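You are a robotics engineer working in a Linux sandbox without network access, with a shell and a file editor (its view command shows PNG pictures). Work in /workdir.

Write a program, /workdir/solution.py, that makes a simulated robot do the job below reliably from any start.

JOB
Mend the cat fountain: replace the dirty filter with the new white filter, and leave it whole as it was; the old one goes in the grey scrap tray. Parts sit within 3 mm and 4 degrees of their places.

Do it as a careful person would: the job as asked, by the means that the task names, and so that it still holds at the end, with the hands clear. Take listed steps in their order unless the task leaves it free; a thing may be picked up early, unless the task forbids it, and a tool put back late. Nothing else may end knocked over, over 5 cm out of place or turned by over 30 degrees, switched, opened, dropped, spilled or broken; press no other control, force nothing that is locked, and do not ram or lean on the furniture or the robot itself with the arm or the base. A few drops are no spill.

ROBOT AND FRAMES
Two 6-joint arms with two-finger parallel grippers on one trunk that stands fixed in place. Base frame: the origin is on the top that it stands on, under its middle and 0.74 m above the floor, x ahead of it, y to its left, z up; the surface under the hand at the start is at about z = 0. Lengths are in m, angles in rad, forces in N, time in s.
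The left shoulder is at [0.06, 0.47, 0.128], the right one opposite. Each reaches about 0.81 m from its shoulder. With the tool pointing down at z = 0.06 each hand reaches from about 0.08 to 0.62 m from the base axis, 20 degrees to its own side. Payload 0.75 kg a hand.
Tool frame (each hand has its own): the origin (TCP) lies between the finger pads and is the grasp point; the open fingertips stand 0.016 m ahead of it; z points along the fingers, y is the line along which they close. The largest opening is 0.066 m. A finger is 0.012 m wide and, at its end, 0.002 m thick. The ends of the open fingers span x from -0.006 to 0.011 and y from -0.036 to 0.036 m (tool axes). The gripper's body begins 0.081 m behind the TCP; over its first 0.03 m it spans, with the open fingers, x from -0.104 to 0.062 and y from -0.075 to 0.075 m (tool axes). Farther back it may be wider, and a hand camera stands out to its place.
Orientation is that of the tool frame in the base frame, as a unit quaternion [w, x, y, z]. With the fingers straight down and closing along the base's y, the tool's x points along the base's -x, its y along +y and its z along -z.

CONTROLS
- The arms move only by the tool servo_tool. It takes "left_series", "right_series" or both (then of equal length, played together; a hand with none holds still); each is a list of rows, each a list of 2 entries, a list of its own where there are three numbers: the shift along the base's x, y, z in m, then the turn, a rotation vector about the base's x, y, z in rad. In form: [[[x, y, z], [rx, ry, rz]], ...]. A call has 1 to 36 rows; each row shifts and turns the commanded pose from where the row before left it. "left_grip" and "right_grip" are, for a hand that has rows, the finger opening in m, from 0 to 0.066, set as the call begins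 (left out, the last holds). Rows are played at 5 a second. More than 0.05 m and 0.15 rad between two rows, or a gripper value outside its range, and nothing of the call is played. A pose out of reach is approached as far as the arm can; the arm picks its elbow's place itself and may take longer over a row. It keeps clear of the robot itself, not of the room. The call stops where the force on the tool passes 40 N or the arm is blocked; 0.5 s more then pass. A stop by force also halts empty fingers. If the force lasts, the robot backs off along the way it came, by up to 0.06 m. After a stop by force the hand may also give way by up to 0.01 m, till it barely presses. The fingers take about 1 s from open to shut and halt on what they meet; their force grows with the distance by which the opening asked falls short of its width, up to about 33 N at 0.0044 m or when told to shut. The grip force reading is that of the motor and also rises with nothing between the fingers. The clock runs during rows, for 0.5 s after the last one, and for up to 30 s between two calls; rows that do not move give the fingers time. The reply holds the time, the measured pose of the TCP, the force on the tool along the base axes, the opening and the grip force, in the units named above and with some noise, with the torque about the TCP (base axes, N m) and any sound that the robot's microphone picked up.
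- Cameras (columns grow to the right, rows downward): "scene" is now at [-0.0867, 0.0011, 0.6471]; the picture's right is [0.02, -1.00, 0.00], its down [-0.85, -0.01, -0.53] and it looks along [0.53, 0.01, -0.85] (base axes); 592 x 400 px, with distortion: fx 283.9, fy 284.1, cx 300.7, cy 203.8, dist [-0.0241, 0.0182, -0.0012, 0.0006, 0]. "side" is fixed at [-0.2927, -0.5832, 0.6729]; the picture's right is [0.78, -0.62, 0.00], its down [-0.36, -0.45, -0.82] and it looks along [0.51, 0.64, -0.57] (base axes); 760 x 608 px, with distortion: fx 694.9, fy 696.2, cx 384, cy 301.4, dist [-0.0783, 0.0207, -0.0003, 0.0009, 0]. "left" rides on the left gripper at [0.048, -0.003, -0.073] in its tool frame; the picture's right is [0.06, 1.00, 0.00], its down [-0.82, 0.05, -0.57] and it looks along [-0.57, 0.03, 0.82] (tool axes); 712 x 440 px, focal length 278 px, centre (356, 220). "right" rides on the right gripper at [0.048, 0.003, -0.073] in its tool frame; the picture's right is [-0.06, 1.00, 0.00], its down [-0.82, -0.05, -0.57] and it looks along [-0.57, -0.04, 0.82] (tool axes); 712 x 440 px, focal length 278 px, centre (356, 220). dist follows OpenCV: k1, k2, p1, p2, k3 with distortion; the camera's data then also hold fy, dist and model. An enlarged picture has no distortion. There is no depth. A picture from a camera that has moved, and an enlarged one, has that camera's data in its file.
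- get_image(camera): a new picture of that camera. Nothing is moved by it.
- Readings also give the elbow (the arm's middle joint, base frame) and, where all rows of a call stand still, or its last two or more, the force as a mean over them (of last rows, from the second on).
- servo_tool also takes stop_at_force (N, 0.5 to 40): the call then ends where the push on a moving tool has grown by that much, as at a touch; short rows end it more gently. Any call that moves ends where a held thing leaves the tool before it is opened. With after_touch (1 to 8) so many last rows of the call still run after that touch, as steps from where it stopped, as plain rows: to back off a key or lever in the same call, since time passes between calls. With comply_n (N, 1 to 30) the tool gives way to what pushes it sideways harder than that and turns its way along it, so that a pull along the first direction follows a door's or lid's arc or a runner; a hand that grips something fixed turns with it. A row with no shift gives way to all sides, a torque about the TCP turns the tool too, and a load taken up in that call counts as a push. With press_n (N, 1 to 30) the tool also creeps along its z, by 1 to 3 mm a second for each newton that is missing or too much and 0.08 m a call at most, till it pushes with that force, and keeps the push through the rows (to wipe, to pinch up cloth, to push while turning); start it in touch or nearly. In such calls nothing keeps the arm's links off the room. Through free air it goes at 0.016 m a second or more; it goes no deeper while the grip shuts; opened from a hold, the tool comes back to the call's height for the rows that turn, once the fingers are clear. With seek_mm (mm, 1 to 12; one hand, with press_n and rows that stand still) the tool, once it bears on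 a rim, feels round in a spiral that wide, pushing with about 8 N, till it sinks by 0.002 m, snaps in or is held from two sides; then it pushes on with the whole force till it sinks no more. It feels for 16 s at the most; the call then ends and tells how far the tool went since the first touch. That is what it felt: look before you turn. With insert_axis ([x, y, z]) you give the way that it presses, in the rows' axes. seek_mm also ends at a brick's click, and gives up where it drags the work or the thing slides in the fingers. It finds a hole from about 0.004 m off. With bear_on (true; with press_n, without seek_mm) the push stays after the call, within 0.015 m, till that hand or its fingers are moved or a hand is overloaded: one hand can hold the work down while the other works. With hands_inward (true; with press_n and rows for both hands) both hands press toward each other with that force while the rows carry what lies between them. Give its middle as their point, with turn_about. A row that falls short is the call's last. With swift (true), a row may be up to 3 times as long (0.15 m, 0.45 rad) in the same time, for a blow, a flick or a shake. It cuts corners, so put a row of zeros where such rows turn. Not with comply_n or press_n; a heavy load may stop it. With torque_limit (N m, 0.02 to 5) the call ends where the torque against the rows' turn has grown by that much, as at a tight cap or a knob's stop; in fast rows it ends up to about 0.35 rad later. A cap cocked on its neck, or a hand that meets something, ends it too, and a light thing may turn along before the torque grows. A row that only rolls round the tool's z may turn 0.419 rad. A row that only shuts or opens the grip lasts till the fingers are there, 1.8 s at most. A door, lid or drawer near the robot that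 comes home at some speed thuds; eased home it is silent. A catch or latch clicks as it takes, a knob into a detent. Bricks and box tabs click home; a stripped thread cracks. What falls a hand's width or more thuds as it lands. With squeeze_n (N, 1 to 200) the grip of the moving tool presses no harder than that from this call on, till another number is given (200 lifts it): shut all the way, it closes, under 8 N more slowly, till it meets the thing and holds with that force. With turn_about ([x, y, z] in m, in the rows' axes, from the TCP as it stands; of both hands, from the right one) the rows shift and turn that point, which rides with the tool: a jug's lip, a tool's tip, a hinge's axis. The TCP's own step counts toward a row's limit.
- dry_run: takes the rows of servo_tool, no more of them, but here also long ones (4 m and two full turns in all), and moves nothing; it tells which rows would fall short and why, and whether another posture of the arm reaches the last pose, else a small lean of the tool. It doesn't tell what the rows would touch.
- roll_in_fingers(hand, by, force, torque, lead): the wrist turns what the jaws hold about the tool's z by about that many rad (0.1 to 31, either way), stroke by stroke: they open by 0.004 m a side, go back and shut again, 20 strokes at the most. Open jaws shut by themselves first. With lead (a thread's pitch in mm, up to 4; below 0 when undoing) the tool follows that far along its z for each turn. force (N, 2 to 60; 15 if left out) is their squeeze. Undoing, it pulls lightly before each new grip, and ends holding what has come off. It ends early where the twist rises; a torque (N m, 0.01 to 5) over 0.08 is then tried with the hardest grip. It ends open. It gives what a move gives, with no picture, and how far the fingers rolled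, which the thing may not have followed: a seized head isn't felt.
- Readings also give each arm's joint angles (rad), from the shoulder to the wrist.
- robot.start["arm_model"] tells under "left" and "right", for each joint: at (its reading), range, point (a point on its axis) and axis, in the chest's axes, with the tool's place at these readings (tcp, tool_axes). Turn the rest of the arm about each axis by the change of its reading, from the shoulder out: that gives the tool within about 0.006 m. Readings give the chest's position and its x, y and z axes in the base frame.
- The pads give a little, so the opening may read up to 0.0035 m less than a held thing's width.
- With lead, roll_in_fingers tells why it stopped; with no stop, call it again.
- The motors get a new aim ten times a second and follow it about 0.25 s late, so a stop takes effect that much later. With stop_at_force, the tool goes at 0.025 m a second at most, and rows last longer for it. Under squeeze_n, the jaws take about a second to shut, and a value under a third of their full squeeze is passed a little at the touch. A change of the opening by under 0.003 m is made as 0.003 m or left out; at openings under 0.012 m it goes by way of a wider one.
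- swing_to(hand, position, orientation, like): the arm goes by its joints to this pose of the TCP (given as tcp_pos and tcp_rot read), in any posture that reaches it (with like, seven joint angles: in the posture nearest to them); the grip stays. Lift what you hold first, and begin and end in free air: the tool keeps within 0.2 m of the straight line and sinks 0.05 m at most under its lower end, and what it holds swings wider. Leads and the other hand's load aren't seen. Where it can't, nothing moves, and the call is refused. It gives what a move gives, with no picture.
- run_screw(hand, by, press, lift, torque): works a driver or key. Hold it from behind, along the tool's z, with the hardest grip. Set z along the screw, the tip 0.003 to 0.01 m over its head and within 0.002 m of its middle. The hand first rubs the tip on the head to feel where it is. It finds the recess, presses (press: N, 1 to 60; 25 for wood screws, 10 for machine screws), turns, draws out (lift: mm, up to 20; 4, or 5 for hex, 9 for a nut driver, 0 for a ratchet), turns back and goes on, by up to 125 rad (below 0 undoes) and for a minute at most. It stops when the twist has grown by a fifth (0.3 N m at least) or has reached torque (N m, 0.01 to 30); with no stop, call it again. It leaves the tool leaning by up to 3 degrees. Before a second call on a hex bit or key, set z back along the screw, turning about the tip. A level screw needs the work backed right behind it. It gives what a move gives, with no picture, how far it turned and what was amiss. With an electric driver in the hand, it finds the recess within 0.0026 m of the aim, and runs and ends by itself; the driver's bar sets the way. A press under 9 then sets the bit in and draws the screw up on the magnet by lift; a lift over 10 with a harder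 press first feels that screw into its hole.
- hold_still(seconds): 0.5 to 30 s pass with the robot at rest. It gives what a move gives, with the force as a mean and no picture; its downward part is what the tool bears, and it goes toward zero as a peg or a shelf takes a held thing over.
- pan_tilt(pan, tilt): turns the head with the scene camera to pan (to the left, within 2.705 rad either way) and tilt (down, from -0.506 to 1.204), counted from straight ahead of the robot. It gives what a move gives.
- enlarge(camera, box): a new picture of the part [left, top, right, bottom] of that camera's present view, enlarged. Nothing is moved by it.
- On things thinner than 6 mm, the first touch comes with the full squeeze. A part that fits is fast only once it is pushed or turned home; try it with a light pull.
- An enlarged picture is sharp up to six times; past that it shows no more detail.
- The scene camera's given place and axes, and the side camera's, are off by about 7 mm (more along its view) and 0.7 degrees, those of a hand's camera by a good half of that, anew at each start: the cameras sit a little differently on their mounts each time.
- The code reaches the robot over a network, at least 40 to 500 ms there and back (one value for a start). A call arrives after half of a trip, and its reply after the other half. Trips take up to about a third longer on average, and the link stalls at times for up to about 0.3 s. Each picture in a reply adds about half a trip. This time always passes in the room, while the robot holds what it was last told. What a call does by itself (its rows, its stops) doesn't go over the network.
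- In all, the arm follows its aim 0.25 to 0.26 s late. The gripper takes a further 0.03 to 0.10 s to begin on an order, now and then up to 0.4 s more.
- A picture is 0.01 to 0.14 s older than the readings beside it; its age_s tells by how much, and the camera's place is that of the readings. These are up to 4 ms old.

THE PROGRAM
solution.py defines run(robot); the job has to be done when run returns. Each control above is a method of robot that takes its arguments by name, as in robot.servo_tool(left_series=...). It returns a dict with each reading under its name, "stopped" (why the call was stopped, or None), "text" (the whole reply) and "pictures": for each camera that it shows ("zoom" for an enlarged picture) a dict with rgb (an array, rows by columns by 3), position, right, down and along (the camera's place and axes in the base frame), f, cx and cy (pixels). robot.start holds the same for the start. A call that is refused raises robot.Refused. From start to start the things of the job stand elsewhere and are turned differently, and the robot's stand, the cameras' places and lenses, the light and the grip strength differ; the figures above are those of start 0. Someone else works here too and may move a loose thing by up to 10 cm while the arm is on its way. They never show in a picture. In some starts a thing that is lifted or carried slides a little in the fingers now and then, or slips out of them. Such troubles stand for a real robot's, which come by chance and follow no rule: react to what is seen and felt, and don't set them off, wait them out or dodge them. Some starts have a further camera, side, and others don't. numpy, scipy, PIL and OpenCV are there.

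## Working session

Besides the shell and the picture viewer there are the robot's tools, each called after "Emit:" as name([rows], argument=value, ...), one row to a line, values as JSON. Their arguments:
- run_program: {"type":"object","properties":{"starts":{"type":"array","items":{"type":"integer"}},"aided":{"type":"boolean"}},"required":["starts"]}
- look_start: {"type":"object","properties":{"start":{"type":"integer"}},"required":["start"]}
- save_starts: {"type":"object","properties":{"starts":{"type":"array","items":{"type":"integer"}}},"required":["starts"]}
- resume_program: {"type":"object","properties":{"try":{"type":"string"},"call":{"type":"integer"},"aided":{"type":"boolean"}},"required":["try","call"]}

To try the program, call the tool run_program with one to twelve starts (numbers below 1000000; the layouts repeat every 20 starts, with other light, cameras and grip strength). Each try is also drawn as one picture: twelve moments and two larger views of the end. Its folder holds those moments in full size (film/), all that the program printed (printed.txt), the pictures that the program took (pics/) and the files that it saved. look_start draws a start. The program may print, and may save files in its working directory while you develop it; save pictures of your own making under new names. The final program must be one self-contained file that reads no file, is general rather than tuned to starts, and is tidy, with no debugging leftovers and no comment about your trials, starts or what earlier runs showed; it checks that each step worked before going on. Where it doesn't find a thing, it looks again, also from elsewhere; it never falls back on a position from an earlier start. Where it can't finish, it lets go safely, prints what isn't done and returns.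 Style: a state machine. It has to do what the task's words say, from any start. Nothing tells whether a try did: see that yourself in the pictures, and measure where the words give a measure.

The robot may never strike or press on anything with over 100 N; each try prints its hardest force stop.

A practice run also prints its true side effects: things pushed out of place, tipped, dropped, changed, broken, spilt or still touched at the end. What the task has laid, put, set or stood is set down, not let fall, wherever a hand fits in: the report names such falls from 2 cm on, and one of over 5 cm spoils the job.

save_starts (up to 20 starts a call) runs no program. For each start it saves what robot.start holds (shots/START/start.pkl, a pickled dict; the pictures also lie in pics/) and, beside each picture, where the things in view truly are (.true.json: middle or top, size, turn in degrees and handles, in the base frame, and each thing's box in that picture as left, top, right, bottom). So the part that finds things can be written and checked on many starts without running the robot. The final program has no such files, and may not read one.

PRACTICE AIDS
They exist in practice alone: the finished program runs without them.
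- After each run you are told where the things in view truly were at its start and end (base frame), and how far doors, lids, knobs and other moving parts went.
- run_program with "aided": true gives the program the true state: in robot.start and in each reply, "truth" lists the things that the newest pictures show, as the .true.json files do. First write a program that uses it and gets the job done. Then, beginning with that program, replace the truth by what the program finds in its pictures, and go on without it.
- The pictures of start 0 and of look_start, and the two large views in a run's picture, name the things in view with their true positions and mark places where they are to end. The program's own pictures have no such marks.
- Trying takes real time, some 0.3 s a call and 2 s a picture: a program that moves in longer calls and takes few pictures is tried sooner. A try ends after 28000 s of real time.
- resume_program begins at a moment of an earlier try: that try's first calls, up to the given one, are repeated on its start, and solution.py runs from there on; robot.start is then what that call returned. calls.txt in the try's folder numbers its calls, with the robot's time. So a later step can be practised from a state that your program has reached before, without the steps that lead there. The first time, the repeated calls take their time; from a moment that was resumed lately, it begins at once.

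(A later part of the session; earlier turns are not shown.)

```bash
cd /workdir && cat src/00_head.py src/10_view.py
```

```text
"""Mend the cat fountain: swap the dirty filter for the white one and rebuild it."""
from contextlib import suppress
from copy import copy
from dataclasses import dataclass, replace
from enum import Enum, auto
from functools import partial
from itertools import product
from typing import Callable

import cv2
import numpy as np
from scipy import ndimage
from scipy.spatial.transform import Rotation

UP = np.array([0.0, 0.0, 1.0])
ZERO = np.zeros(3)


def turn(vector):
    return Rotation.from_rotvec(vector).as_matrix()


def turn_vector(matrix):
    return Rotation.from_matrix(matrix).as_rotvec()


def unit(v):
    return v / np.linalg.norm(v)


def flat(v):
    return np.array([v[0], v[1], 0.0])


def at_height(v, z):
    return np.array([v[0], v[1], z])


def turn_between(a, b):
    """The smallest rotation that takes direction a to direction b."""
    axis = np.cross(a, b)
    size = np.linalg.norm(axis)
    return np.eye(3) if size < 1e-9 else turn(axis / size * np.arctan2(size, a @ b))


def wrap(angle, period=2 * np.pi):
    return (angle + period / 2) % period - period / 2


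def tool_axes(heading, lean, roll=0.0):
    """Fingers down, tipped by lean towards heading, then rolled about themselves."""
    return turn(UP * heading) @ turn([0, -lean, 0]) @ np.diag([-1.0, 1.0, -1.0]) @ turn(UP * roll)



class Pose:
    """A place with axes. For a part: the middle of its foot, with z up its axis."""

    def __init__(self, pos, rot=np.eye(3)):
        self.pos, self.rot = np.array(pos, float), rot
        self.support = self.in_view = 0

    def __call__(self, local):
        return self.pos + np.asarray(local) @ self.rot.T

    def __matmul__(self, other):
        return Pose(self(other.pos), self.rot @ other.rot)

    def inverse(self):
        return Pose(-self.pos @ self.rot, self.rot.T)

    def local(self, point):
        return (point - self.pos) @ self.rot

    def shifted(self, shift):
        return Pose(self.pos + shift, self.rot)

    def spun(self, angle):
        return Pose(self.pos, self.rot @ turn(UP * angle))

    def nudged(self, change):
        return Pose(self.pos + change[:3], turn(change[3:]) @ self.rot)

    @property
    def share(self):
        return min(self.support / max(self.in_view, 1), 1.0)

    @property
    def axis(self):
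        return self.rot[:, 2]

    @property
    def tilt(self):
        return np.arccos(np.clip(self.axis[2], -1, 1))

    @property
    def upright(self):
        return self.tilt < 0.1

    @property
    def yaw(self):
        level = turn_between(self.axis, UP) @ self.rot
        return np.arctan2(level[1, 0], level[0, 0])


def robot_mask(r, g, b):
    """The black shapes that reach in from the picture's border."""
    top = np.maximum(np.maximum(r, g), b)
    black = (top < 62) & (top - np.minimum(np.minimum(r, g), b) < 10 + 0.22 * top)
    labels = ndimage.label(cv2.morphologyEx(black.astype(np.uint8), cv2.MORPH_OPEN, np.ones((7, 7), np.uint8)))[0]
    border = np.setdiff1d(np.r_[labels[0], labels[-1], labels[:, 0], labels[:, -1]], 0)
    return cv2.dilate(np.isin(labels, border).astype(np.uint8), np.ones((7, 7), np.uint8))


CHANNELS = {
    "teal": lambda r, g, b: g - r,
    "white": lambda r, g, b: np.minimum(r, b),
    "yellow": lambda r, g, b: g - b,
    "grey": lambda r, g, b: b - r,
    "slate": lambda r, g, b: -(r + 2 * np.abs(g - r)) / 4,
    "wood": lambda r, g, b: (r - b) / (r + b + 20),
    "pale": lambda r, g, b: b / (g + 40),
    "light": lambda r, g, b: (r + g + b) / 3,
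    "dark": lambda r, g, b: -(r + g + b) / 3,
    "robot": robot_mask,
}


def camera_of(picture):
    axes = np.array([picture["right"], picture["down"], picture["along"]], float)
    return Pose(picture["position"], Rotation.from_matrix(axes.T).as_matrix())


class View:
    """A picture with its camera."""

    def __init__(self, picture, camera=None):
        self.rgb = cv2.GaussianBlur(picture["rgb"].astype(np.float32), (0, 0), 0.6)
        self.size = np.array(self.rgb.shape[1::-1])
        self.camera = camera or camera_of(picture)
        self.focal = np.array([picture["f"], picture.get("fy", picture["f"])])
        self.centre = np.array([picture["cx"], picture["cy"]]) - 0.5
        self.distortion = np.array(picture.get("dist", np.zeros(5)), float)
        self.black_hides = True  # whether black shapes are taken to be in front of what is sought
        self._channels = {}

    def changes_since(self, earlier):
        """This view with all that looks as in an earlier one painted over in the table's colour."""
        changed = (np.abs(self.rgb - earlier.rgb).max(-1) > 14).astype(np.uint8)
        changed = cv2.dilate(cv2.morphologyEx(changed, cv2.MORPH_OPEN, np.ones((3, 3))), np.ones((3, 3)))
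        width, height = self.size
        table = np.median(self.rgb[height // 3:-height // 4, width // 4:-width // 4], (0, 1))
        view = copy(self)
        view.rgb, view._channels = np.where(changed[..., None], self.rgb, table), {}
        return view

    def project(self, points):
        local = self.camera.local(points)
        xy = local[..., :2] / np.maximum(local[..., 2:], 1e-3)
        if self.distortion.any():
            k1, k2, p1, p2, k3 = self.distortion
            x, y = xy[..., 0], xy[..., 1]
            r2 = np.minimum(x * x + y * y, 4.0)
            radial = 1 + r2 * (k1 + r2 * (k2 + r2 * k3))
            xy = np.stack([x * radial + 2 * p1 * x * y + p2 * (r2 + 2 * x * x),
                           y * radial + 2 * p2 * x * y + p1 * (r2 + 2 * y * y)], -1)
        return xy * self.focal + self.centre

    def within(self, pixels):
        return np.all((pixels > 2) & (pixels < self.size - 3), -1)

    def unhidden(self, pixels):
        return self.within(pixels) & (self.sample("robot", pixels) * self.black_hides < 0.3)

    def sample(self, channel, pixels):
        """Values of a grey picture in which one material stands out."""
        if channel not in self._channels:
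            self._channels[channel] = CHANNELS[channel](*np.moveaxis(self.rgb, -1, 0)).astype(np.float32)
        return ndimage.map_coordinates(self._channels[channel], np.moveaxis(pixels, -1, 0)[::-1],
                                       order=1, mode="nearest")

    def contrast(self, channels, inside, outside, cap):
        """How much more the pixels inside show of a material than those outside, from -1 to 1."""
        step = np.max([self.sample(name, inside) - self.sample(name, outside) for name in channels.split()], 0)
        return np.clip(step / cap, -1, 1)


class Edges:
    """Points on edges of a part, each with the way along the edge and the way out of the material."""

    def __init__(self, channels, points, along, outward, contrast=8.0, reach=np.inf):
        self.channels, self.points, self.along, self.outward = channels, points, along, outward
        self.contrast, self.reach = contrast, reach

    def strength(self, view, pose, gap, shifts=ZERO):
        inside, outside = (view.project(pose(self.points + side * gap * self.outward) + shifts) for side in (-1, 1))
        return view.contrast(self.channels, inside, outside, 3 * self.contrast).mean(-1)


def spokes_of(count):
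    angles = np.arange(count) * 2 * np.pi / count
    return np.stack([np.cos(angles), np.sin(angles), 0 * angles], -1)


def circle(channels, radius, height, count, inward=False, **options):
    out = spokes_of(count)
    return Edges(channels, out * radius + UP * height, np.cross(UP, out), -out if inward else out, **options)


def disc_outline(channels, radius, bottom, top, eye, count, **options):
    """A disc's outline: the top edge where the wall faces away from the eye, else the bottom edge."""
    edges = circle(channels, radius, top, count, **options)
    edges.points[edges.outward @ eye > radius, 2] = bottom
    return edges


def cylinder_sides(channels, radius, bottom, top, eye, count, **options):
    spread = np.arccos(radius / max(np.hypot(eye[0], eye[1]), radius))
    angles = np.repeat(np.arctan2(eye[1], eye[0]) + np.array([-spread, spread]), count)
    out = np.stack([np.cos(angles), np.sin(angles), 0 * angles], -1)
    heights = np.tile(np.linspace(bottom, top, count), 2)[:, None]
    return Edges(channels, out * radius + UP * heights, np.tile(UP, (2 * count, 1)), out, **options)


def radial_bars(channels, count, radii, half_width, height, **options):
    """Both sides of thin bars that run out from the middle."""
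    out = np.repeat(spokes_of(count), 2 * len(radii), 0)
    side = np.cross(UP, out) * np.tile([1, -1], count * len(radii))[:, None]
    middle = out * np.tile(np.repeat(radii, 2), count)[:, None] + UP * height
    return Edges(channels, middle + side * half_width, out, side, **options)


def straight_edges(channels, lines, count, **options):
    """Edges from lines, each given by its two ends and the way out of the material."""
    first, last, outward = (np.repeat(column, count, 0) for column in np.moveaxis(np.array(lines, float), 1, 0))
    shares = np.tile((np.arange(count) + 1) / (count + 1), len(lines))[:, None]
    return Edges(channels, first + shares * (last - first), last - first, outward, **options)


def find_edges(view, pose, edges, span):
    """Search across each predicted edge: gives the points, normals and pixels found, and how many are in view."""
    pixels = view.project(pose(edges.points))
    along = view.project(pose(edges.points + 1e-4 * edges.along)) - pixels
    outward = view.project(pose(edges.points + 1e-4 * edges.outward)) - pixels
    normals = along[:, ::-1] * [1, -1] / (np.linalg.norm(along, axis=1, keepdims=True) + 1e-12)
    normals *= np.where(np.sum(normals * outward, 1) < 0, -1, 1)[:, None]
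    span = min(span, edges.reach)
    offsets = np.arange(-np.ceil(span) - 1.5, np.ceil(span) + 1.6, 0.5)
    track = pixels[:, None] + offsets[:, None] * normals[:, None]
    profiles = np.array([view.sample(name, track) for name in edges.channels.split()])
    fall, offsets = (profiles[..., :-4] - profiles[..., 4:]).max(0), offsets[2:-2]
    clear = view.unhidden(track[:, 2:-2])
    score = fall * clear * np.exp(-0.5 * (offsets / span) ** 2)
    rows, best = np.arange(len(pixels)), 1 + np.argmax(score[:, 1:-1], 1)
    before, peak, after = fall[rows, best - 1], fall[rows, best], fall[rows, best + 1]
    shift = np.clip(0.5 * (before - after) / np.minimum(before - 2 * peak + after, -1e-6), -1.5, 1.5)
    found = pixels + (offsets[best] + 0.5 * shift)[:, None] * normals
    good = clear[rows, best] & (peak > edges.contrast)
    return edges.points[good], normals[good], found[good], int(clear[:, len(offsets) // 2].sum())


def fit_pose(view, model, pose, spans, axis, tilt_spread, height_spread):
    """Fit a part's pose to its edges with ever narrower searches, drawn towards an axis and its first height.

    The pose comes back with the counts of the edge points that are in view and of those that support it.
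    """
    height = pose.pos[2]
    for span in spans:
        found = [find_edges(view, pose, edges, span) for edges in model(pose.local(view.camera.pos))]
        points, normals, pixels = (np.concatenate([f[i] for f in found]) for i in range(3))
        scale = max(0.25 * span, 0.6)

        def errors(p):
            priors = np.r_[np.cross(axis, p.axis) / tilt_spread, (p.pos[2] - height) / height_spread]
            return np.r_[np.sum((view.project(p(points)) - pixels) * normals, 1), priors * 2 * scale]

        for _ in range(3):
            error = errors(pose)
            weight = np.r_[1 / np.sqrt(1 + (error[:-4] / scale) ** 2), np.ones(4)]
            jac = np.stack([errors(pose.nudged(1e-5 * e)) - error for e in np.eye(6)], 1) * weight[:, None] / 1e-5
            damping = np.diag([1e4] * 3 + [1e2] * 3) * scale ** 2
            pose = pose.nudged(-np.linalg.solve(jac.T @ jac + damping, jac.T @ (error * weight)))
    pose.support = int(np.sum(np.abs(errors(pose)[:-4]) < 1.2))
    pose.in_view = sum(f[3] for f in found)
    return pose
```

```bash
cd /workdir && cat src/12_parts.py src/20_arm.py
```

```text
def dish_model(eye):
    return [disc_outline("teal", 0.086, 0.0094, 0.018, eye, 96, contrast=12),
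            radial_bars("dark", 24, [0.054, 0.060, 0.066], 0.00105, 0.011, reach=4),
            circle("dark", 0.05, 0.011, 24, inward=True, reach=4),
            circle("dark", 0.0702, 0.011, 24, reach=4),
            circle("dark", 0.0077, 0.034, 16, reach=4)]


def tank_model(eye):
    tip = circle("teal", 0.0022, 0.127, 16)
    far = np.argsort(tip.outward @ eye)[:6]
    return [circle("white", 0.0857, 0.0863, 96, contrast=6),
            circle("light", 0.0824, 0.0863, 96, inward=True, contrast=6, reach=4),
            cylinder_sides("teal", 0.0068, 0.094, 0.111, eye, 12, contrast=15),
            Edges("teal", tip.points[far], tip.along[far], tip.outward[far], contrast=15)]


def filter_model(channels, eye):
    return [disc_outline(channels, 0.062, 0.0, 0.012, eye, 96, contrast=6),
            circle(channels + " light", 0.062, 0.012, 48, contrast=6),
            radial_bars("light", 6, np.linspace(0.03, 0.055, 5), 0.0012, 0.012, contrast=4, reach=3),
            circle("dark", 0.00765, 0.031, 32, reach=6)]


def overturned_filter_model(channels, eye):
    return [disc_outline(channels, 0.062, 0.019, 0.031, eye, 96, contrast=6),
            circle(channels + " light", 0.062, 0.031, 48, contrast=6),
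            circle("light", 0.0149, 0.031, 24, contrast=4, reach=3),
            circle("dark", 0.00765, 0.031, 32, reach=6)]


def petals(height):
    out = np.repeat(spokes_of(8), 7, 0)
    angles = np.tile(np.radians(np.linspace(-60, 60, 7)), 8)[:, None]
    normals = out * np.cos(angles) + np.cross(UP, out) * np.sin(angles)
    return Edges("white", 0.0211 * out + 0.0076 * normals + height * UP, np.cross(UP, normals), normals, contrast=10)


def daisy_model(eye):
    return [petals(0.0092),
            cylinder_sides("yellow", 0.0133, 0.015, 0.021, eye, 6, contrast=15),
            circle("dark", 0.00285, 0.028, 16, contrast=5, reach=5)]


def overturned_daisy_model(eye):
    return [petals(0.0188),
            circle("yellow", 0.0096, 0.028, 16, reach=4),
            circle("dark", 0.0052, 0.028, 16, reach=5)]


def tray_model(eye):
    lines = []
    for sign in (-1, 1):
        lines += [[[sign * 0.09, -0.08, 0.035], [sign * 0.09, 0.08, 0.035], [sign, 0, 0]],
                  [[-0.075, sign * 0.095, 0.035], [0.075, sign * 0.095, 0.035], [0, sign, 0]]]
    return [straight_edges("grey light", lines, 24, contrast=8)]


@dataclass(eq=False)
class Part:
    """What the robot knows of a thing: its looks, and how it is gripped and seated."""

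    name: str
    model: Callable      # its edges as seen from an eye in its own axes; outlines come first
    radius: float
    blob: tuple          # colour channels, a radius inside, a radius outside, and their height
    period: float = 0.0  # the turn after which it looks the same
    pattern: int = 0     # which of its edges show that turn; those before are outlines
    grip: float = 0.0    # height of the grip above its foot
    width: float = 0.0   # width between the fingers
    seat: float = 0.0    # height of its foot in the fountain
    paleness: tuple = (-np.inf, np.inf)
    aside: tuple = (0.0, 0.0, 0.0)  # how far its axis lies off the middle of the grip, in the tool's axes
    overturned: bool = False
    other_side: "Part" = None
    height: float = 0.0

    def may_overturn(self, height, **looks):
        """Describe the part as it is when it stands on its head."""
        self.height = height
        self.other_side = replace(self, overturned=True, other_side=self, **looks)

    def turned_over(self, pose):
        """A pose of this side as one of the other side."""
        return pose @ Pose(UP * self.height, np.diag([1.0, -1.0, -1.0]))

    def right_shade(self, view, pixels):
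        paleness = view.sample("pale", pixels)
        return (paleness > self.paleness[0]) & (paleness < self.paleness[1])

    def candidates(self, view, guess, distance, heights, count):
        """The places around a guess where a blob of the part's size and colour shows best, each with its score."""
        channels, inner, outer, level = self.blob
        step = np.clip(distance / 12, 0.002, 0.006)
        line = np.arange(-distance, distance + 1e-6, step)
        shifts = np.stack(np.meshgrid(line, line, heights), -1).reshape(-1, 3)
        shifts = shifts[np.hypot(shifts[:, 0], shifts[:, 1]) < distance + step]
        inside, outside = (view.project(guess(spokes_of(32) * radius + UP * level) + shifts[:, None])
                           for radius in (inner, outer))
        clear = view.unhidden(inside) & view.unhidden(outside)
        contrast = view.contrast(channels, inside, outside, 40) * self.right_shade(view, inside)
        score = np.sum(contrast * clear, 1) / (clear.sum(1) + 8)
        for _ in range(count):
            best = shifts[np.argmax(score)]
            yield guess.shifted(best), score.max()
            score[np.linalg.norm(shifts - best, axis=1) < 0.003 + 0.07 * distance] = -1

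    def slanted_candidates(self, view, middle, distance, heights):
        """The best place around a middle for each way that the part may lean: level first, then the clearest."""
        slants = [np.eye(3)] + [turn(axis * tilt) for tilt in (0.45, 0.8, 1.15) for axis in spokes_of(10)]
        guesses = (Pose(middle - rot[:, 2] * self.blob[3], rot) for rot in slants)
        scored = [next(self.candidates(view, guess, distance, heights, 1)) for guess in guesses]
        return [pose for pose, _ in sorted(scored, key=lambda pair: (not pair[0].upright, -pair[1]))]

    def best_spin(self, view, pose):
        edges = self.model(pose.local(view.camera.pos))[self.pattern]
        spins = [pose.spun(share * self.period) for share in np.arange(-12, 12) / 24]
        return max(spins, key=lambda spun: edges.strength(view, spun, 0.0012))

    def refine(self, view, start, tilt_spread, height_spread):
        """A fit by way of each outline: first the outline, then the pattern's turn, then all edges."""
        pixels = view.focal[0] / np.linalg.norm(start.pos - view.camera.pos)
        spans = np.maximum(pixels * self.radius * np.array([0.12, 0.07, 0.035]), 3)
        priors = (start.axis, tilt_spread, height_spread)
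        if self.period and self.pattern == 0:
            start = self.best_spin(view, start)
        for outline in range(max(self.pattern, 1)):
            pose = fit_pose(view, lambda eye: [self.model(eye)[outline]], start, spans, *priors)
            if self.period:
                pose = self.best_spin(view, pose)
            yield fit_pose(view, self.model, pose, [spans[1], spans[2], 4, 3, 2], *priors)

    def best_of(self, view, fits):
        """The best supported fit. It loses its support if the face there has the wrong colour."""
        best = max(fits, key=lambda fit: fit.support * fit.share)
        face = view.project(best(spokes_of(32) * self.blob[1] + UP * self.blob[3]))
        face = face[view.unhidden(face)]
        if self.right_shade(view, face).sum() <= len(face) / 2:
            best.support = 0
        return best

    def locate(self, view, guess, distance, tilt_spread=0.06, height_spread=0.015):
        """The pose near a guess that fits a close view best."""
        fits = [fit_pose(view, self.model, guess, [8, 5, 4, 3, 2], guess.axis, tilt_spread, height_spread)]
        for start, _ in self.candidates(view, guess, distance, np.linspace(-1, 1, 5) * height_spread, 14):
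            if any(fit.share > 0.8 and fit.support > 50 for fit in fits):
                break
            fits += self.refine(view, start, tilt_spread, height_spread)
        return self.best_of(view, fits)

    def locate_aslant(self, view, middle, distance):
        """The pose near a middle that fits a close view best, however the part leans."""
        starts = self.slanted_candidates(view, middle, distance, np.linspace(-1, 1, 3) * distance)
        return self.best_of(view, [fit for start in starts[:16] for fit in self.refine(view, start, 0.5, 0.04)])


TANK = Part("tank", tank_model, 0.086, ("white", 0.080, 0.091, 0.086))
TRAY = Part("scrap tray", tray_model, 0.12, ("slate", 0.075, 0.135, 0.035), np.pi)
OLD = Part("dirty filter", partial(filter_model, "yellow teal"), 0.062, ("yellow teal", 0.057, 0.067, 0.009),
           np.pi / 3, 2, grip=0.0245, width=0.030, seat=0.054, paleness=(0.0, 0.62))
NEW = Part("white filter", partial(filter_model, "white"), 0.062, ("white", 0.057, 0.067, 0.008),
           np.pi / 3, 2, grip=0.0245, width=0.030, seat=0.054, paleness=(0.62, 2.0))
DISH = Part("dish", dish_model, 0.086, ("teal", 0.081, 0.091, 0.013),
            np.pi / 12, 1, grip=0.026, width=0.034, seat=0.081)
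DAISY = Part("daisy", daisy_model, 0.029, ("white", 0.021, 0.032, 0.01),
             np.pi / 4, 0, grip=0.0235, width=0.0265, seat=0.117)

# An overturned daisy is gripped by its socket, an overturned filter between its hole and its rim.
DAISY.may_overturn(0.028, model=overturned_daisy_model, blob=("white", 0.021, 0.032, 0.019), grip=0.0305, width=0.022)
for pad in (OLD, NEW):
    pad.may_overturn(0.031, model=partial(overturned_filter_model, pad.blob[0]), blob=(*pad.blob[:3], 0.027),
                     period=0.0, grip=0.032, width=0.059, aside=(0.0023, 0.0343, 0.0))


def find_fingers(view):
    """How far the open fingers lie from where a hand camera's data put them, and how clearly they show."""
    lines = []
    for side in (-1, 1):
        near, far = [0.0092, side * 0.033, 0.016], [-0.0012, side * 0.033, 0.016]
        lines += [[near, far, [0, -side, 0]], [far, [-0.0109, side * 0.033, -0.04], [0, -side, 0]],
                  [near, [0.0161, side * 0.0384, -0.01], [1, 0, 0.3]]]
    edges, shift = straight_edges("dark", lines, 8, contrast=14), ZERO
    for step, count in ((0.002, 8), (0.0006, 4)):
        line = np.arange(-count, count + 1) * step
        shifts = shift + np.stack(np.meshgrid(line, line, line), -1).reshape(-1, 3)
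        strength = edges.strength(view, Pose(ZERO), step, shifts[:, None])
        shift = shifts[np.argmax(strength)]
    return shift, strength.max()


class Setback(Exception):
    """A step did not work out."""


class Link:
    """The robot, with its latest readings and the sounds it has heard."""

    def __init__(self, robot):
        self.robot, self.state, self.heard = robot, dict(robot.start), ""

    def call(self, control, **arguments):
        reply = getattr(self.robot, control)(**arguments)
        self.state.update(reply)
        self.heard += str(reply.get("heard") or "")
        return reply

    def picture(self, camera):
        return self.call("get_image", camera=camera)["pictures"][camera]


class Arm:
    """One arm with its camera, and moves that allow for its joints' friction and softness.

    Poses are those of the real hand: the read position, and the read axes turned by a skew that is
    learnt from seeing level things.
    """

    JOINTS = [0, 1, 3, 4, 5, 6]
    DEAD_BAND = np.array([0.0017, 0.016, 0.0055, 0.0012, 0.0027, 0.0025])
    STIFFNESS = np.array([145.0, 250.0, 400.0, 40.0, 90.0, 20.0])
    RESOLUTION = np.array([0.0005, 0.0012, 0.0012, 0.003, 0.002, 0.006])
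    LINK, HAND, STRETCH = 0.303, 0.2, 0.592

    def __init__(self, link, name):
        self.link, self.name = link, name
        self.side = 1 if name == "left" else -1
        model = link.robot.start["arm_model"][name]
        chest = np.array(link.state["chest position"])
        self.home_joints = np.array(model["at"])[self.JOINTS]
        self.points = np.array(model["point"])[self.JOINTS] + chest
        self.joint_axes = [unit(a) for a in np.array(model["axis"])[self.JOINTS]]
        self.home = Pose(model["tcp"] + chest, Rotation.from_matrix(np.array(model["tool_axes"]).T).as_matrix())
        self.shoulder = self.points[1]
        self.aim = self.read
        self.forget_slack()
        self.skew = np.eye(3)
        self.given_mount = self.mount = None
        self.way_back = []

    def reading(self, what):
        return self.link.state[f"{self.name}_{what}"]

    @property
    def read(self):
        return Pose(self.reading("tcp_pos"), Rotation.from_quat(np.roll(self.reading("tcp_rot"), -1)).as_matrix())

    @property
    def tool(self):
        return self.read @ Pose(ZERO, self.skew)

    @property
    def joints(self):
        return self.inverse(self.read, np.array(self.reading("joint angles"))[self.JOINTS])

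    def forward(self, q):
        """The tool's pose and the Jacobian at joint angles q."""
        frame, axes, points = Pose(ZERO), [], []
        for axis, point, angle in zip(self.joint_axes, self.points, q - self.home_joints):
            axes.append(frame.rot @ axis)
            points.append(frame(point))
            step = turn(axes[-1] * angle)
            frame = Pose(points[-1] - step @ points[-1], step) @ frame
        tool = frame @ self.home
        return tool, np.vstack([np.cross(axes, tool.pos - np.array(points)).T, np.transpose(axes)])

    def inverse(self, pose, q):
        for _ in range(25):
            tool, jac = self.forward(q)
            error = np.r_[pose.pos - tool.pos, turn_vector(pose.rot @ tool.rot.T)]
            if np.abs(error).max() < 2e-5:
                break
            q = q + np.clip(np.linalg.solve(jac.T @ jac + 1e-4 * np.eye(6), jac.T @ error), -0.4, 0.4)
        return q

    def heading_to(self, point):
        return np.arctan2(point[1] - self.shoulder[1], point[0] - self.shoulder[0])

    def distance_to(self, point):
        return np.linalg.norm(flat(point - self.shoulder))

    def reaches(self, pose):
        """Whether a pose leaves the elbow and the wrist bent, and the hand clear of the shoulder."""
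        ahead = flat(pose.pos - self.shoulder)
        if np.linalg.norm(ahead) < 0.155 + 0.2 * max(pose.axis @ unit(ahead), -0.05):
            return False
        wrist = pose.pos - self.HAND * pose.axis - self.shoulder
        distance, out = np.linalg.norm(wrist), np.linalg.norm(flat(wrist))
        if distance > self.STRETCH or out < 0.08 or wrist @ ahead < 0:
            return False
        slope = np.arctan2(wrist[2], out) - np.arccos(distance / (2 * self.LINK))
        forearm = flat(wrist) / out * np.cos(slope) + UP * np.sin(slope)
        return np.cos(2.05) < forearm @ pose.axis < np.cos(0.33) and pose.axis[2] < forearm[2]

    def drawn_in(self, pose):
        """The pose, moved towards the shoulder if it lies beyond the arm's stretch."""
        wrist = pose.pos - self.HAND * pose.axis - self.shoulder
        room = np.sqrt((self.STRETCH + 0.007) ** 2 - wrist[2] ** 2)
        return pose.shifted(flat(wrist) * min(room / np.linalg.norm(flat(wrist)) - 1, 0))

    def play(self, aims, **options):
        """Send commanded poses as rows."""
        rows = []
        for aim in aims:
            shift, spin = aim.pos - self.aim.pos, turn_vector(aim.rot @ self.aim.rot.T)
            parts = int(max(np.linalg.norm(shift) / 0.048, np.linalg.norm(spin) / 0.145)) + 1
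            rows += [[(shift / parts).tolist(), (spin / parts).tolist()]] * parts
            self.aim = aim
        for first in range(0, len(rows), 36):
            reply = self.link.call("servo_tool", **{f"{self.name}_series": rows[first:first + 36]}, **options)
            if reply["stopped"]:
                self.aim = self.read
                raise Setback(f"the {self.name} arm {reply['stopped']}")
        return reply

    def slack(self):
        """How far each joint's command lies beyond the joint."""
        q = self.joints
        return self.inverse(self.aim, q) - q

    def forget_slack(self):
        self.slack_down, self.slack_up = -self.DEAD_BAND, self.DEAD_BAND

    def move(self, target, step=0.03, free=True, opening=None):
        """A straight move that eases out. In free air it learns the slack at which each joint slides."""
        start, first = self.read, self.joints
        shift, spin = target.pos - start.pos, turn_vector(target.rot @ self.skew.T @ start.rot.T)
        count = int(1.5 * max(np.linalg.norm(shift) / step, np.linalg.norm(spin) / 0.12)) + 1
        q, anchor, sense, slack, aims = first, first, np.zeros(6), self.slack(), []
        for share in 1 - np.linspace(1, 0, count + 1)[1:] ** 1.5:
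            q = self.inverse(self.drawn_in(Pose(start.pos + share * shift, turn(share * spin) @ start.rot)), q)
            moving = np.abs(q - anchor) > self.RESOLUTION
            sense, anchor = np.where(moving, np.sign(q - anchor), sense), np.where(moving, q, anchor)
            slack = np.select([sense > 0, sense < 0], [self.slack_up, self.slack_down], slack)
            aims.append(self.forward(q + slack)[0])
        self.play(aims + aims[-1:] * 2, **({} if opening is None else {f"{self.name}_grip": opening}))
        if free:
            change = np.clip(self.slack() - slack, -self.DEAD_BAND - 0.004, self.DEAD_BAND + 0.004) * np.abs(sense)
            width = self.slack_up - self.slack_down
            if np.linalg.norm(shift) < 0.04:
                wider = np.clip(width + change * sense, self.DEAD_BAND, 3 * self.DEAD_BAND) - width
            else:
                wider = np.zeros(6)
            self.slack_up = self.slack_up + change + wider * (sense < 0)
            self.slack_down = self.slack_down + change - wider * (sense > 0)

    def travel(self, target, height, **options):
        """Go up to a height, across, and down to the target."""
        here = self.tool
        if here.pos[2] < height - 0.01:
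            self.move(Pose(at_height(here.pos, height), here.rot), step=0.02)
        if target.pos[2] < height - 0.01:
            self.move(Pose(at_height(target.pos, height), target.rot), **options)
        self.move(target, **options)

    def back_off(self):
        while self.way_back:
            self.move(self.way_back.pop(), step=0.02)

    def sink_to(self, target, heights, up=UP):
        """Come down on a target by way of heights above it, so that the joints slide steadily at the end."""
        for height in heights:
            self.move(target.shifted(up * height), step=0.01)

    def feel_down(self, target, heights, up=UP):
        """Sink through heights above a target till something bears the tool; gives the height reached, or None."""
        unborne = self.reading("force") @ up
        for height in heights:
            self.move(target.shifted(up * height), step=0.006, free=False)
            reached = (self.tool.pos - target.pos) @ up
            lag, push = reached - height, self.reading("force") @ up - unborne
            if lag > 0.0055 or (lag > 0.002 and push > 8):
                return reached
        return None

    def push(self, force, upright=0.0):
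        """Add a force to what the tool exerts. With upright, that share of its give is kept to the force's line."""
        q = self.inverse(self.aim, self.joints)
        jac = self.forward(q)[1]
        give = jac @ (jac[:3].T @ force / self.STIFFNESS)
        straight = np.r_[force / (force @ np.linalg.solve(jac[:3] / self.STIFFNESS @ jac[:3].T, force)) * (force @ force), ZERO]
        change = (1 - upright) * give + upright * straight
        return self.play([self.aim.nudged(change * share) for share in (1 / 3, 2 / 3, 1)])

    def relax(self):
        """Stop pressing."""
        self.play([self.forward(self.joints + (self.slack_up + self.slack_down) / 2)[0]] * 2)

    def grip(self, opening):
        self.play([self.aim], **{f"{self.name}_grip": opening})

    def calibrate(self):
        """Find the camera's real mount from where the open fingers show; tells whether they showed well."""
        picture = self.link.picture(self.name)
        self.given_mount = self.read.inverse() @ camera_of(picture)
        shift, clarity = find_fingers(View(picture, self.given_mount))
        self.mount = self.given_mount.shifted(-shift) if clarity > 0.7 else None
        return self.mount is not None

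    def look(self):
        picture = self.link.picture(self.name)
        read = camera_of(picture) @ self.given_mount.inverse()
        return View(picture, read @ Pose(ZERO, self.skew) @ self.mount)

    def level_by(self, pose):
        """Correct the skew by a thing that is known to stand level; gives its corrected pose."""
        tool, righting = self.tool, turn_between(pose.axis, UP)
        self.skew = self.read.rot.T @ righting @ tool.rot
        return Pose(tool.pos + righting @ (pose.pos - tool.pos), righting @ pose.rot)
```

```bash
cd /workdir && cat src/30_scene.py; sed -n 1,270p src/40_job.py
```

```text
class Scene:
    """The table as the head's camera shows it."""

    MIDDLE = np.array([0.25, 0.0, 0.0])
    POLE = np.array([0.02, 0.0, 0.0])

    def __init__(self, link):
        self.link = link
        self.view = View(link.robot.start["pictures"]["scene"])
        self.head = tuple(link.state["head pan, tilt"])
        self.orderly = self.view  # the last view in which all things were accounted for
        self.rise = 0.0           # how much higher things truly stand than the camera's data put them

    def refresh(self):
        self.view = View(self.link.picture("scene"))

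    def turn_head(self, pan, tilt):
        self.link.call("pan_tilt", pan=pan, tilt=tilt)
        self.refresh()

    def close_up(self, point, half_height):
        """An enlarged picture around a point, or None if the point is out of view."""
        view = self.view
        middle = view.project(point)
        if not view.within(middle):
            return None
        half = half_height * view.focal[0] / view.camera.local(point)[2] * view.size / view.size[1]
        box = np.r_[np.maximum(middle - half, 0), np.minimum(middle + half, view.size)]
        return View(self.link.call("enlarge", camera="scene", box=box.round().astype(int).tolist())["pictures"]["zoom"])

    def slid(self, part, fit, rise):
        """A fit, slid along the line of sight."""
        ray = fit(UP * part.blob[3]) - self.view.camera.pos
        return fit.shifted(ray * rise / ray[2])

    def measure(self, part, guess):
        """The best fit in a close-up around a guess, stood level at the guess's height."""
        view = self.close_up(guess(UP * part.blob[3]), part.radius + 0.04)
        if view is None:
            return Pose(guess.pos)
        fit = part.locate(view, guess, 0.03, tilt_spread=0.02, height_spread=0.012)
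        rise = guess.pos[2] - fit.pos[2]
        pose = Pose(self.slid(part, fit, rise).pos, turn(UP * fit.yaw))
        pose.support, pose.in_view = fit.support * (abs(rise) < 0.035), fit.in_view
        if pose.share > 0.8:
            self.rise = (self.rise + rise) / 2
        return pose

    def confirm(self, part, guess):
        pose = self.measure(part, guess)
        return pose if pose.share > 0.55 and pose.support >= 40 else None

    def has_moved(self, part, place):
        """Whether a part has left its place, as far as it can be seen past a hand."""
        pose = self.measure(part, place)
        if pose.in_view < 40:
            return False
        return pose.share < 0.25 or np.linalg.norm(pose.pos - place.pos) > 0.008

    def find(self, part, height, known):
        """Look for a part that stands at a height: where it was, all over the table, and with the head turned."""
        found = known and self.confirm(part, Pose(at_height(known.pos, height), known.rot))
        turned = False
        for head in (None, (0.0, 1.2), (0.8, 1.0), (-0.8, 1.0)):
            if found:
                break
            if head:
                self.turn_head(*head)
                turned = True
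            guesses = part.candidates(self.view, Pose(self.MIDDLE + UP * height), 0.55, [0.0], 4)
            found = next(filter(None, (self.confirm(part, guess) for guess, _ in guesses)), None)
        if turned:
            self.turn_head(*self.head)
        return found

    def spots_to_search(self, part, below):
        """A point below where a part fell, then the spots around it that have changed and look most like the part."""
        yield below + UP * part.blob[3]
        tried, view = [], self.view.changes_since(self.orderly)
        for guess in part.slanted_candidates(view, flat(below), 0.25, [0.015, 0.06, 0.105]):
            middle = guess(UP * part.blob[3])
            if len(tried) < 6 and all(np.linalg.norm(view.project(middle) - pixel) > 10 for pixel in tried):
                tried.append(view.project(middle))
                yield middle

    def find_fallen(self, part, below):
        """Look for a part that has fallen, at any height and however it leans: gives its upper side and that one's pose."""
        side, best = part, Pose(below)
        for middle in self.spots_to_search(part, below):
            view = self.close_up(middle, part.radius + 0.04)
            for tried in filter(None, (part, part.other_side) if view else ()):
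                fit = tried.locate_aslant(view, middle, 0.025)
                if fit.support > best.support:
                    side, best = tried, fit
            if best.share > 0.7:
                break
        if best.share < 0.27:
            return part, self.find(part, 0.0, None)
        place = self.slid(side, best, self.rise)
        return (side.other_side, side.turned_over(place)) if place.axis[2] < 0 and side.other_side else (side, place)

    def free_spots(self, part, taken):
        """Spots of bare table where a part and the hand have room, each with the room to spare."""
        spots = np.stack(np.meshgrid(np.arange(0.06, 0.46, 0.01), np.arange(-0.5, 0.505, 0.01), [0.0]), -1).reshape(-1, 3)
        room = np.linalg.norm(spots - self.POLE, axis=1) - 0.14
        for thing, place in taken:
            needed = 0.16 if thing is TANK else thing.radius + max(part.radius, 0.05)
            room = np.minimum(room, np.linalg.norm(spots - flat(place.pos), axis=1) - max(needed, thing.radius + part.radius))

        def wood(points):
            pixels = self.view.project(points)
            return np.where(self.view.within(pixels), self.view.sample("wood", pixels), -1)

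        radius = max(part.radius, 0.06)
        usual = np.percentile(wood(spots), 70)
        for margin in (0.0, 0.02):
            ring = np.concatenate([spokes_of(24) * (radius + margin), spokes_of(12) * radius / 2, [ZERO]])
            bare = np.all(wood(spots[:, None] + ring) > 0.6 * usual, 1)
            room = np.where(bare, room, np.minimum(room, margin))
        return spots[room > 0.015], room[room > 0.015]


class State(Enum):
    SURVEY = auto()   # arms aside; see where everything is
    CHOOSE = auto()   # settle which part moves next
    PLAN = auto()     # settle where it goes, by which hand, and with which grip
    HOLD = auto()     # the other hand holds the dish down
    SIGHT = auto()    # see the part's goal from the hand, before the part hides it
    TAKE = auto()     # grip the part
    UNCLIP = auto()   # pull the daisy off the stem
    LIFT = auto()     # raise the part clear
    OFFER = auto()    # hold an overturned part out to the other hand
    ACCEPT = auto()   # the hand that held it out lets go
    PARK = auto()     # set it down on a free spot
    SCRAP = auto()    # set it down in the tray
    FIT = auto()      # lower it over the stem
    PRESS = auto()    # press the daisy till it clicks
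    RELEASE = auto()  # let go of the fitted part and see that it sits
    RECOVER = auto()  # get clear after a step that did not work
    TRACE = auto()    # find a part that has left the fingers
    GIVE_UP = auto()  # let go safely and tell what is not done
    END = auto()


class Job:
    """The state machine. Each state is the method of its name, and gives the state that follows."""

    WHOLE = [NEW, DISH, DAISY]
    GRIP_POINT = np.array([0.002, 0.0, 0.008])
    LEANS = np.radians([15, 22, 30, 38, 6, -3])
    BACK_LEANS = np.radians([-14, -25])
    SWERVES = np.radians(np.arange(-120, 121, 15))
    HAND_CORNERS = np.array([*product([-0.006, 0.011], [-0.03, 0.03], [0.016]),
                             *product([-0.015, 0.027], [-0.045, 0.045], [-0.04]),
                             *product(np.linspace(-0.104, 0.062, 5), np.linspace(-0.075, 0.075, 4), [-0.081])])
    OPEN = 0.066
    MEETING = np.array([0.24, 0.0, 0.33])
    TRAVEL_HEIGHT, CARRY_HEIGHT, STEM_HEIGHT = 0.22, 0.158, 0.127
    DISH_FLOOR, TRAY_FLOOR = 0.011, 0.004
    MOST_SETBACKS = 8

    def __init__(self, robot):
        self.link = Link(robot)
        self.scene = Scene(self.link)
        self.arms = [Arm(self.link, "left"), Arm(self.link, "right")]
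        self.stack, self.clicked = [OLD, DISH, DAISY], False
        self.places = {}               # where the things stand that are not on the stem
        self.yaws = {}                 # how the part on each seat was turned
        self.part, self.errand = DAISY, State.PARK
        self.hand, self.lean, self.swerve = self.arms[0], self.LEANS[0], 0.0
        self.goal = self.goal_skew = None
        self.grasp = None              # the held part's pose in the tool's axes
        self.astray = False            # whether the part was taken and has not been set down since
        self.left_at = None            # where it last left the fingers
        self.offered = None            # the helper's lean and grasp, while it holds the part out
        self.setbacks = 0

    def run(self):
        state = State.SURVEY
        while state is not State.END:
            try:
                state = getattr(self, state.name.lower())()
            except (Setback, self.link.robot.Refused) as setback:
                print(f"{state.name}: {setback}")
                self.setbacks += 1
                state = State.RECOVER if self.setbacks <= self.MOST_SETBACKS + 2 else State.GIVE_UP

    # Where things are, and which hand gets there

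    @property
    def landmark(self):
        """What shows the fountain's place best."""
        return DISH if DISH in self.stack else TANK

    @property
    def helper(self):
        return self.arms[self.hand is self.arms[0]]

    @property
    def scrapped(self):
        if OLD in self.stack or OLD not in self.places or TRAY not in self.places:
            return False
        return np.abs(self.places[TRAY].local(self.places[OLD].pos)[:2]).max() < 0.035

    def place_of(self, thing):
        return self.places[TANK].shifted(UP * thing.seat) if thing in self.stack else self.places[thing]

    def grip_pose(self, place, heading, lean):
        rot = tool_axes(heading, lean)
        if not place.upright:
            rot = turn_between(UP, place.axis) @ rot
        return Pose(place(UP * self.part.grip) - rot @ (self.GRIP_POINT + self.part.aside), rot)

    def lift_from(self, place):
        """The shift that takes the part from a place to where all of it passes over the stem."""
        return UP * max(self.CARRY_HEIGHT + self.part.radius * np.sin(place.tilt) - place.pos[2], 0.005)

    def crowding(self, pose):
        """How deep the hand's corners would reach into the table, the fountain, the leaflet behind it and the pole."""
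        corners = pose(self.HAND_CORNERS)
        x, y, z = (corners - self.places[TANK].pos).T
        by_pole = np.linalg.norm((corners - Scene.POLE)[:, :2], axis=1) < 0.05
        ground = np.select([by_pole, np.hypot(x, y) < 0.03, np.hypot(x, y) < 0.1, (x > 0.2) & (np.abs(y) < 0.21)],
                           [0.2, 0.13, 0.1, 2.5 * (x - 0.2)], 0.003)
        return np.maximum(ground - z, 0).sum()

    def has_room(self, arm, lean, point):
        return not self.crowding(self.grip_pose(Pose(point), arm.heading_to(point), lean))

    def works_at(self, arm, lean, point, swerve=0.0):
        """Whether an arm can lift and lower the part at a point."""
        heading = arm.heading_to(point) + swerve
        return all(arm.reaches(self.grip_pose(Pose(at_height(point, height)), heading, lean))
                   for height in (point[2], self.CARRY_HEIGHT))

    def hands_for(self, *points):
        """The arms and leans that work at all these points, the handiest first."""
        arms = sorted(self.arms, key=lambda arm: max(map(arm.distance_to, points)))
        return [(arm, lean) for lean in self.LEANS for arm in arms
                if all(self.works_at(arm, lean, point) for point in points)]

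    def awkward_grip(self, place, arms):
        """The arm, lean and swerve that take the part from any place with most room and least twisting."""
        leans = np.radians([0, 7, -7, 14]) if self.part.overturned else np.r_[self.LEANS, self.BACK_LEANS]
        costs = {}
        for arm, lean, swerve in product(arms, leans, self.SWERVES):
            heading = arm.heading_to(place.pos)
            pose = self.grip_pose(place, heading + swerve, lean)
            if all(arm.reaches(pose.shifted(shift)) for shift in (ZERO, 0.035 * place.axis, self.lift_from(place))):
                twist = np.linalg.norm(turn_vector(pose.rot @ tool_axes(heading, leans[0]).T))
                strain = twist + abs(lean - leans[0]) + 2 * arm.distance_to(place.pos)
                costs[arm, lean, swerve] = strain + 40 * self.crowding(pose)
        if not costs:
            raise Setback(f"the {self.part.name} is out of reach")
        return min(costs, key=costs.get)

    def destination(self):
        if self.part is OLD:
            return self.places[TRAY].pos
        return self.places[TANK].pos + UP * self.part.seat

    def best_spot(self, part, hands, taken):
        """A free spot near the fountain from which the part can go on later, with the hand that takes it there."""
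        spots, room = self.scene.free_spots(part, taken)
        costs = np.linalg.norm(spots - self.places[TANK].pos, axis=1) + 0.3 * spots[:, 0] - 4 * np.minimum(room, 0.04)
        handiest = [(arm, lean) for arm, lean in hands if abs(lean - hands[0][1]) < 0.2]
        for group in (handiest, hands):
            for spot, (arm, lean) in product(spots[np.argsort(costs)], group):
                if (arm.distance_to(spot) > 0.24 and self.works_at(arm, lean, spot) and self.has_room(arm, lean, spot)
                        and self.hands_for(spot, self.destination())):
                    return Pose(spot), arm, lean
        raise Setback(f"there is no free spot for the {part.name}")

    def parking(self, hands):
        """Where the part is to be parked, and by which of these hands. The daisy leaves room for the dish."""
        taken = [(thing, place) for thing, place in self.places.items() if thing is not self.part]
        if OLD in self.stack and DISH in self.stack and self.part is not DISH:
            taken.append((DISH, self.best_spot(DISH, self.hands_for(self.place_of(DISH).pos), taken)[0]))
        return self.best_spot(self.part, hands, taken)

    def rest(self, arm):
        arm.back_off()
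        pose = Pose(at_height(arm.shoulder + [0.25, 0, 0], 0.25), tool_axes(0, self.LEANS[0]))
        if arm.tool.rot[:, 1] @ np.cross(UP, arm.tool.pos - arm.shoulder) < 0:
            arm.forget_slack()
        if np.linalg.norm(arm.tool.pos - pose.pos) > 0.03:
            arm.travel(pose, max(self.TRAVEL_HEIGHT, arm.tool.pos[2]), opening=self.OPEN)

    # Seeing from the hand

    def see(self, arm, thing, guess, distance):
        """A thing's pose near a guess. A wide one that stands level also shows how the hand really leans."""
        view = arm.look()
        view.black_hides = not self.offered
        place = thing.locate(view, guess, distance)
        if place.share < 0.6 or place.support < 30:
            raise Setback(f"the {thing.name} is not where it was")
        return arm.level_by(place) if thing.radius > 0.05 and guess.upright else place

    def home_in(self, arm, thing, hover_for):
        """Find a thing from afar, then from the pose that hover_for gives for its place, till both agree."""
        place = self.place_of(thing)
        hover = hover_for(place)
        back = flat(hover.rot @ arm.mount.axis) * np.clip(arm.distance_to(hover.pos) - 0.22, 0, 0.075)
        arm.travel(hover.shifted(0.045 * UP - back), self.TRAVEL_HEIGHT, opening=self.OPEN)
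        place = self.see(arm, thing, place, 0.07)
        for _ in range(4):
            arm.sink_to(hover_for(place), [0.02, 0.01, 0.0])
            place = self.see(arm, thing, place, 0.015)
            hover = hover_for(place)
            if np.linalg.norm(hover.pos - arm.tool.pos) < 0.008 and hover.axis @ arm.tool.axis > np.cos(0.05):
                return place
        raise Setback(f"the hand does not settle over the {thing.name}")

    # Handling the part

    @property
    def holding(self):
        return self.grasp is not None and abs(self.hand.reading("opening") - self.part.width + 0.002) < 0.005

    def clear_fingers(self):
        self.hand.grip(min(self.part.width + 0.022, self.OPEN))

    def see_grasp(self):
        """See how the part lies in the fingers; gives its pose."""
        if not self.holding:
            raise Setback(f"the {self.part.name} is not in the fingers")
        tool = self.hand.tool
        pose = self.part.locate(self.hand.look(), tool @ self.grasp, 0.012, tilt_spread=0.15, height_spread=0.008)
        if pose.share < 0.35 or pose.support < 25:
            raise Setback(f"the {self.part.name} does not show in the fingers")
        self.grasp = tool.inverse() @ pose
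        return pose

    def tool_for(self, point, yaw=None):
        """The tool's pose that stands the held part upright on a point, turned to a yaw if that is near."""
        rot = tool_axes(self.hand.heading_to(point), self.lean) @ self.grasp.rot
        place = Pose(point, turn_between(rot[:, 2], UP) @ rot)
        if yaw is not None:
            place = place.spun(np.clip(wrap(yaw - place.yaw, self.part.period), -0.12, 0.12))
        return place @ self.grasp.inverse()

    def carry_to_goal(self):
        self.hand.move(self.tool_for(at_height(self.goal.pos, self.CARRY_HEIGHT)), step=0.02)

    def set_down(self):
        """Lower the held part till the surface at its goal bears it, and let go."""
        arm, point = self.hand, self.goal.pos
        arm.move(self.tool_for(point + 0.06 * UP), step=0.02)
        self.see_grasp()
        target = self.tool_for(point)
        arm.sink_to(target, [0.05, 0.042])
        reached = arm.feel_down(target, np.r_[np.arange(0.037, 0.015, -0.005), np.arange(0.013, -0.03, -0.003)])
        if reached is None or reached > 0.018:
            raise Setback(f"the {self.part.name} finds no footing")
        place = arm.tool @ self.grasp
        self.places[self.part] = Pose(flat(place.pos), turn(UP * place.yaw))
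        self.let_go()
        self.astray = self.part.overturned

    def let_go(self):
        arm = self.hand
        self.left_at = (arm.tool @ self.grasp).pos
        arm.relax()
        self.clear_fingers()
        self.grasp = None
        arm.move(arm.tool.shifted(0.04 * UP), step=0.01)
        arm.grip(self.OPEN)

    def swap_hands(self):
        self.places.pop(self.part, None)
        self.hand, self.part, self.grasp = self.helper, self.part.other_side, None

    def withdraw_offer(self):
        """The hand that holds a part out keeps it, and points down again."""
        if self.offered:
            taker = self.hand
            self.swap_hands()
            (self.lean, self.grasp), self.offered = self.offered, None
            taker.grip(self.OPEN)
            self.rest(taker)
        self.hand.back_off()

    # The states

    def survey(self):
        for arm in (self.hand, self.helper):
            self.rest(arm)
            if not arm.mount and not arm.calibrate():
                raise Setback(f"the {arm.name} camera does not show its fingers")
```

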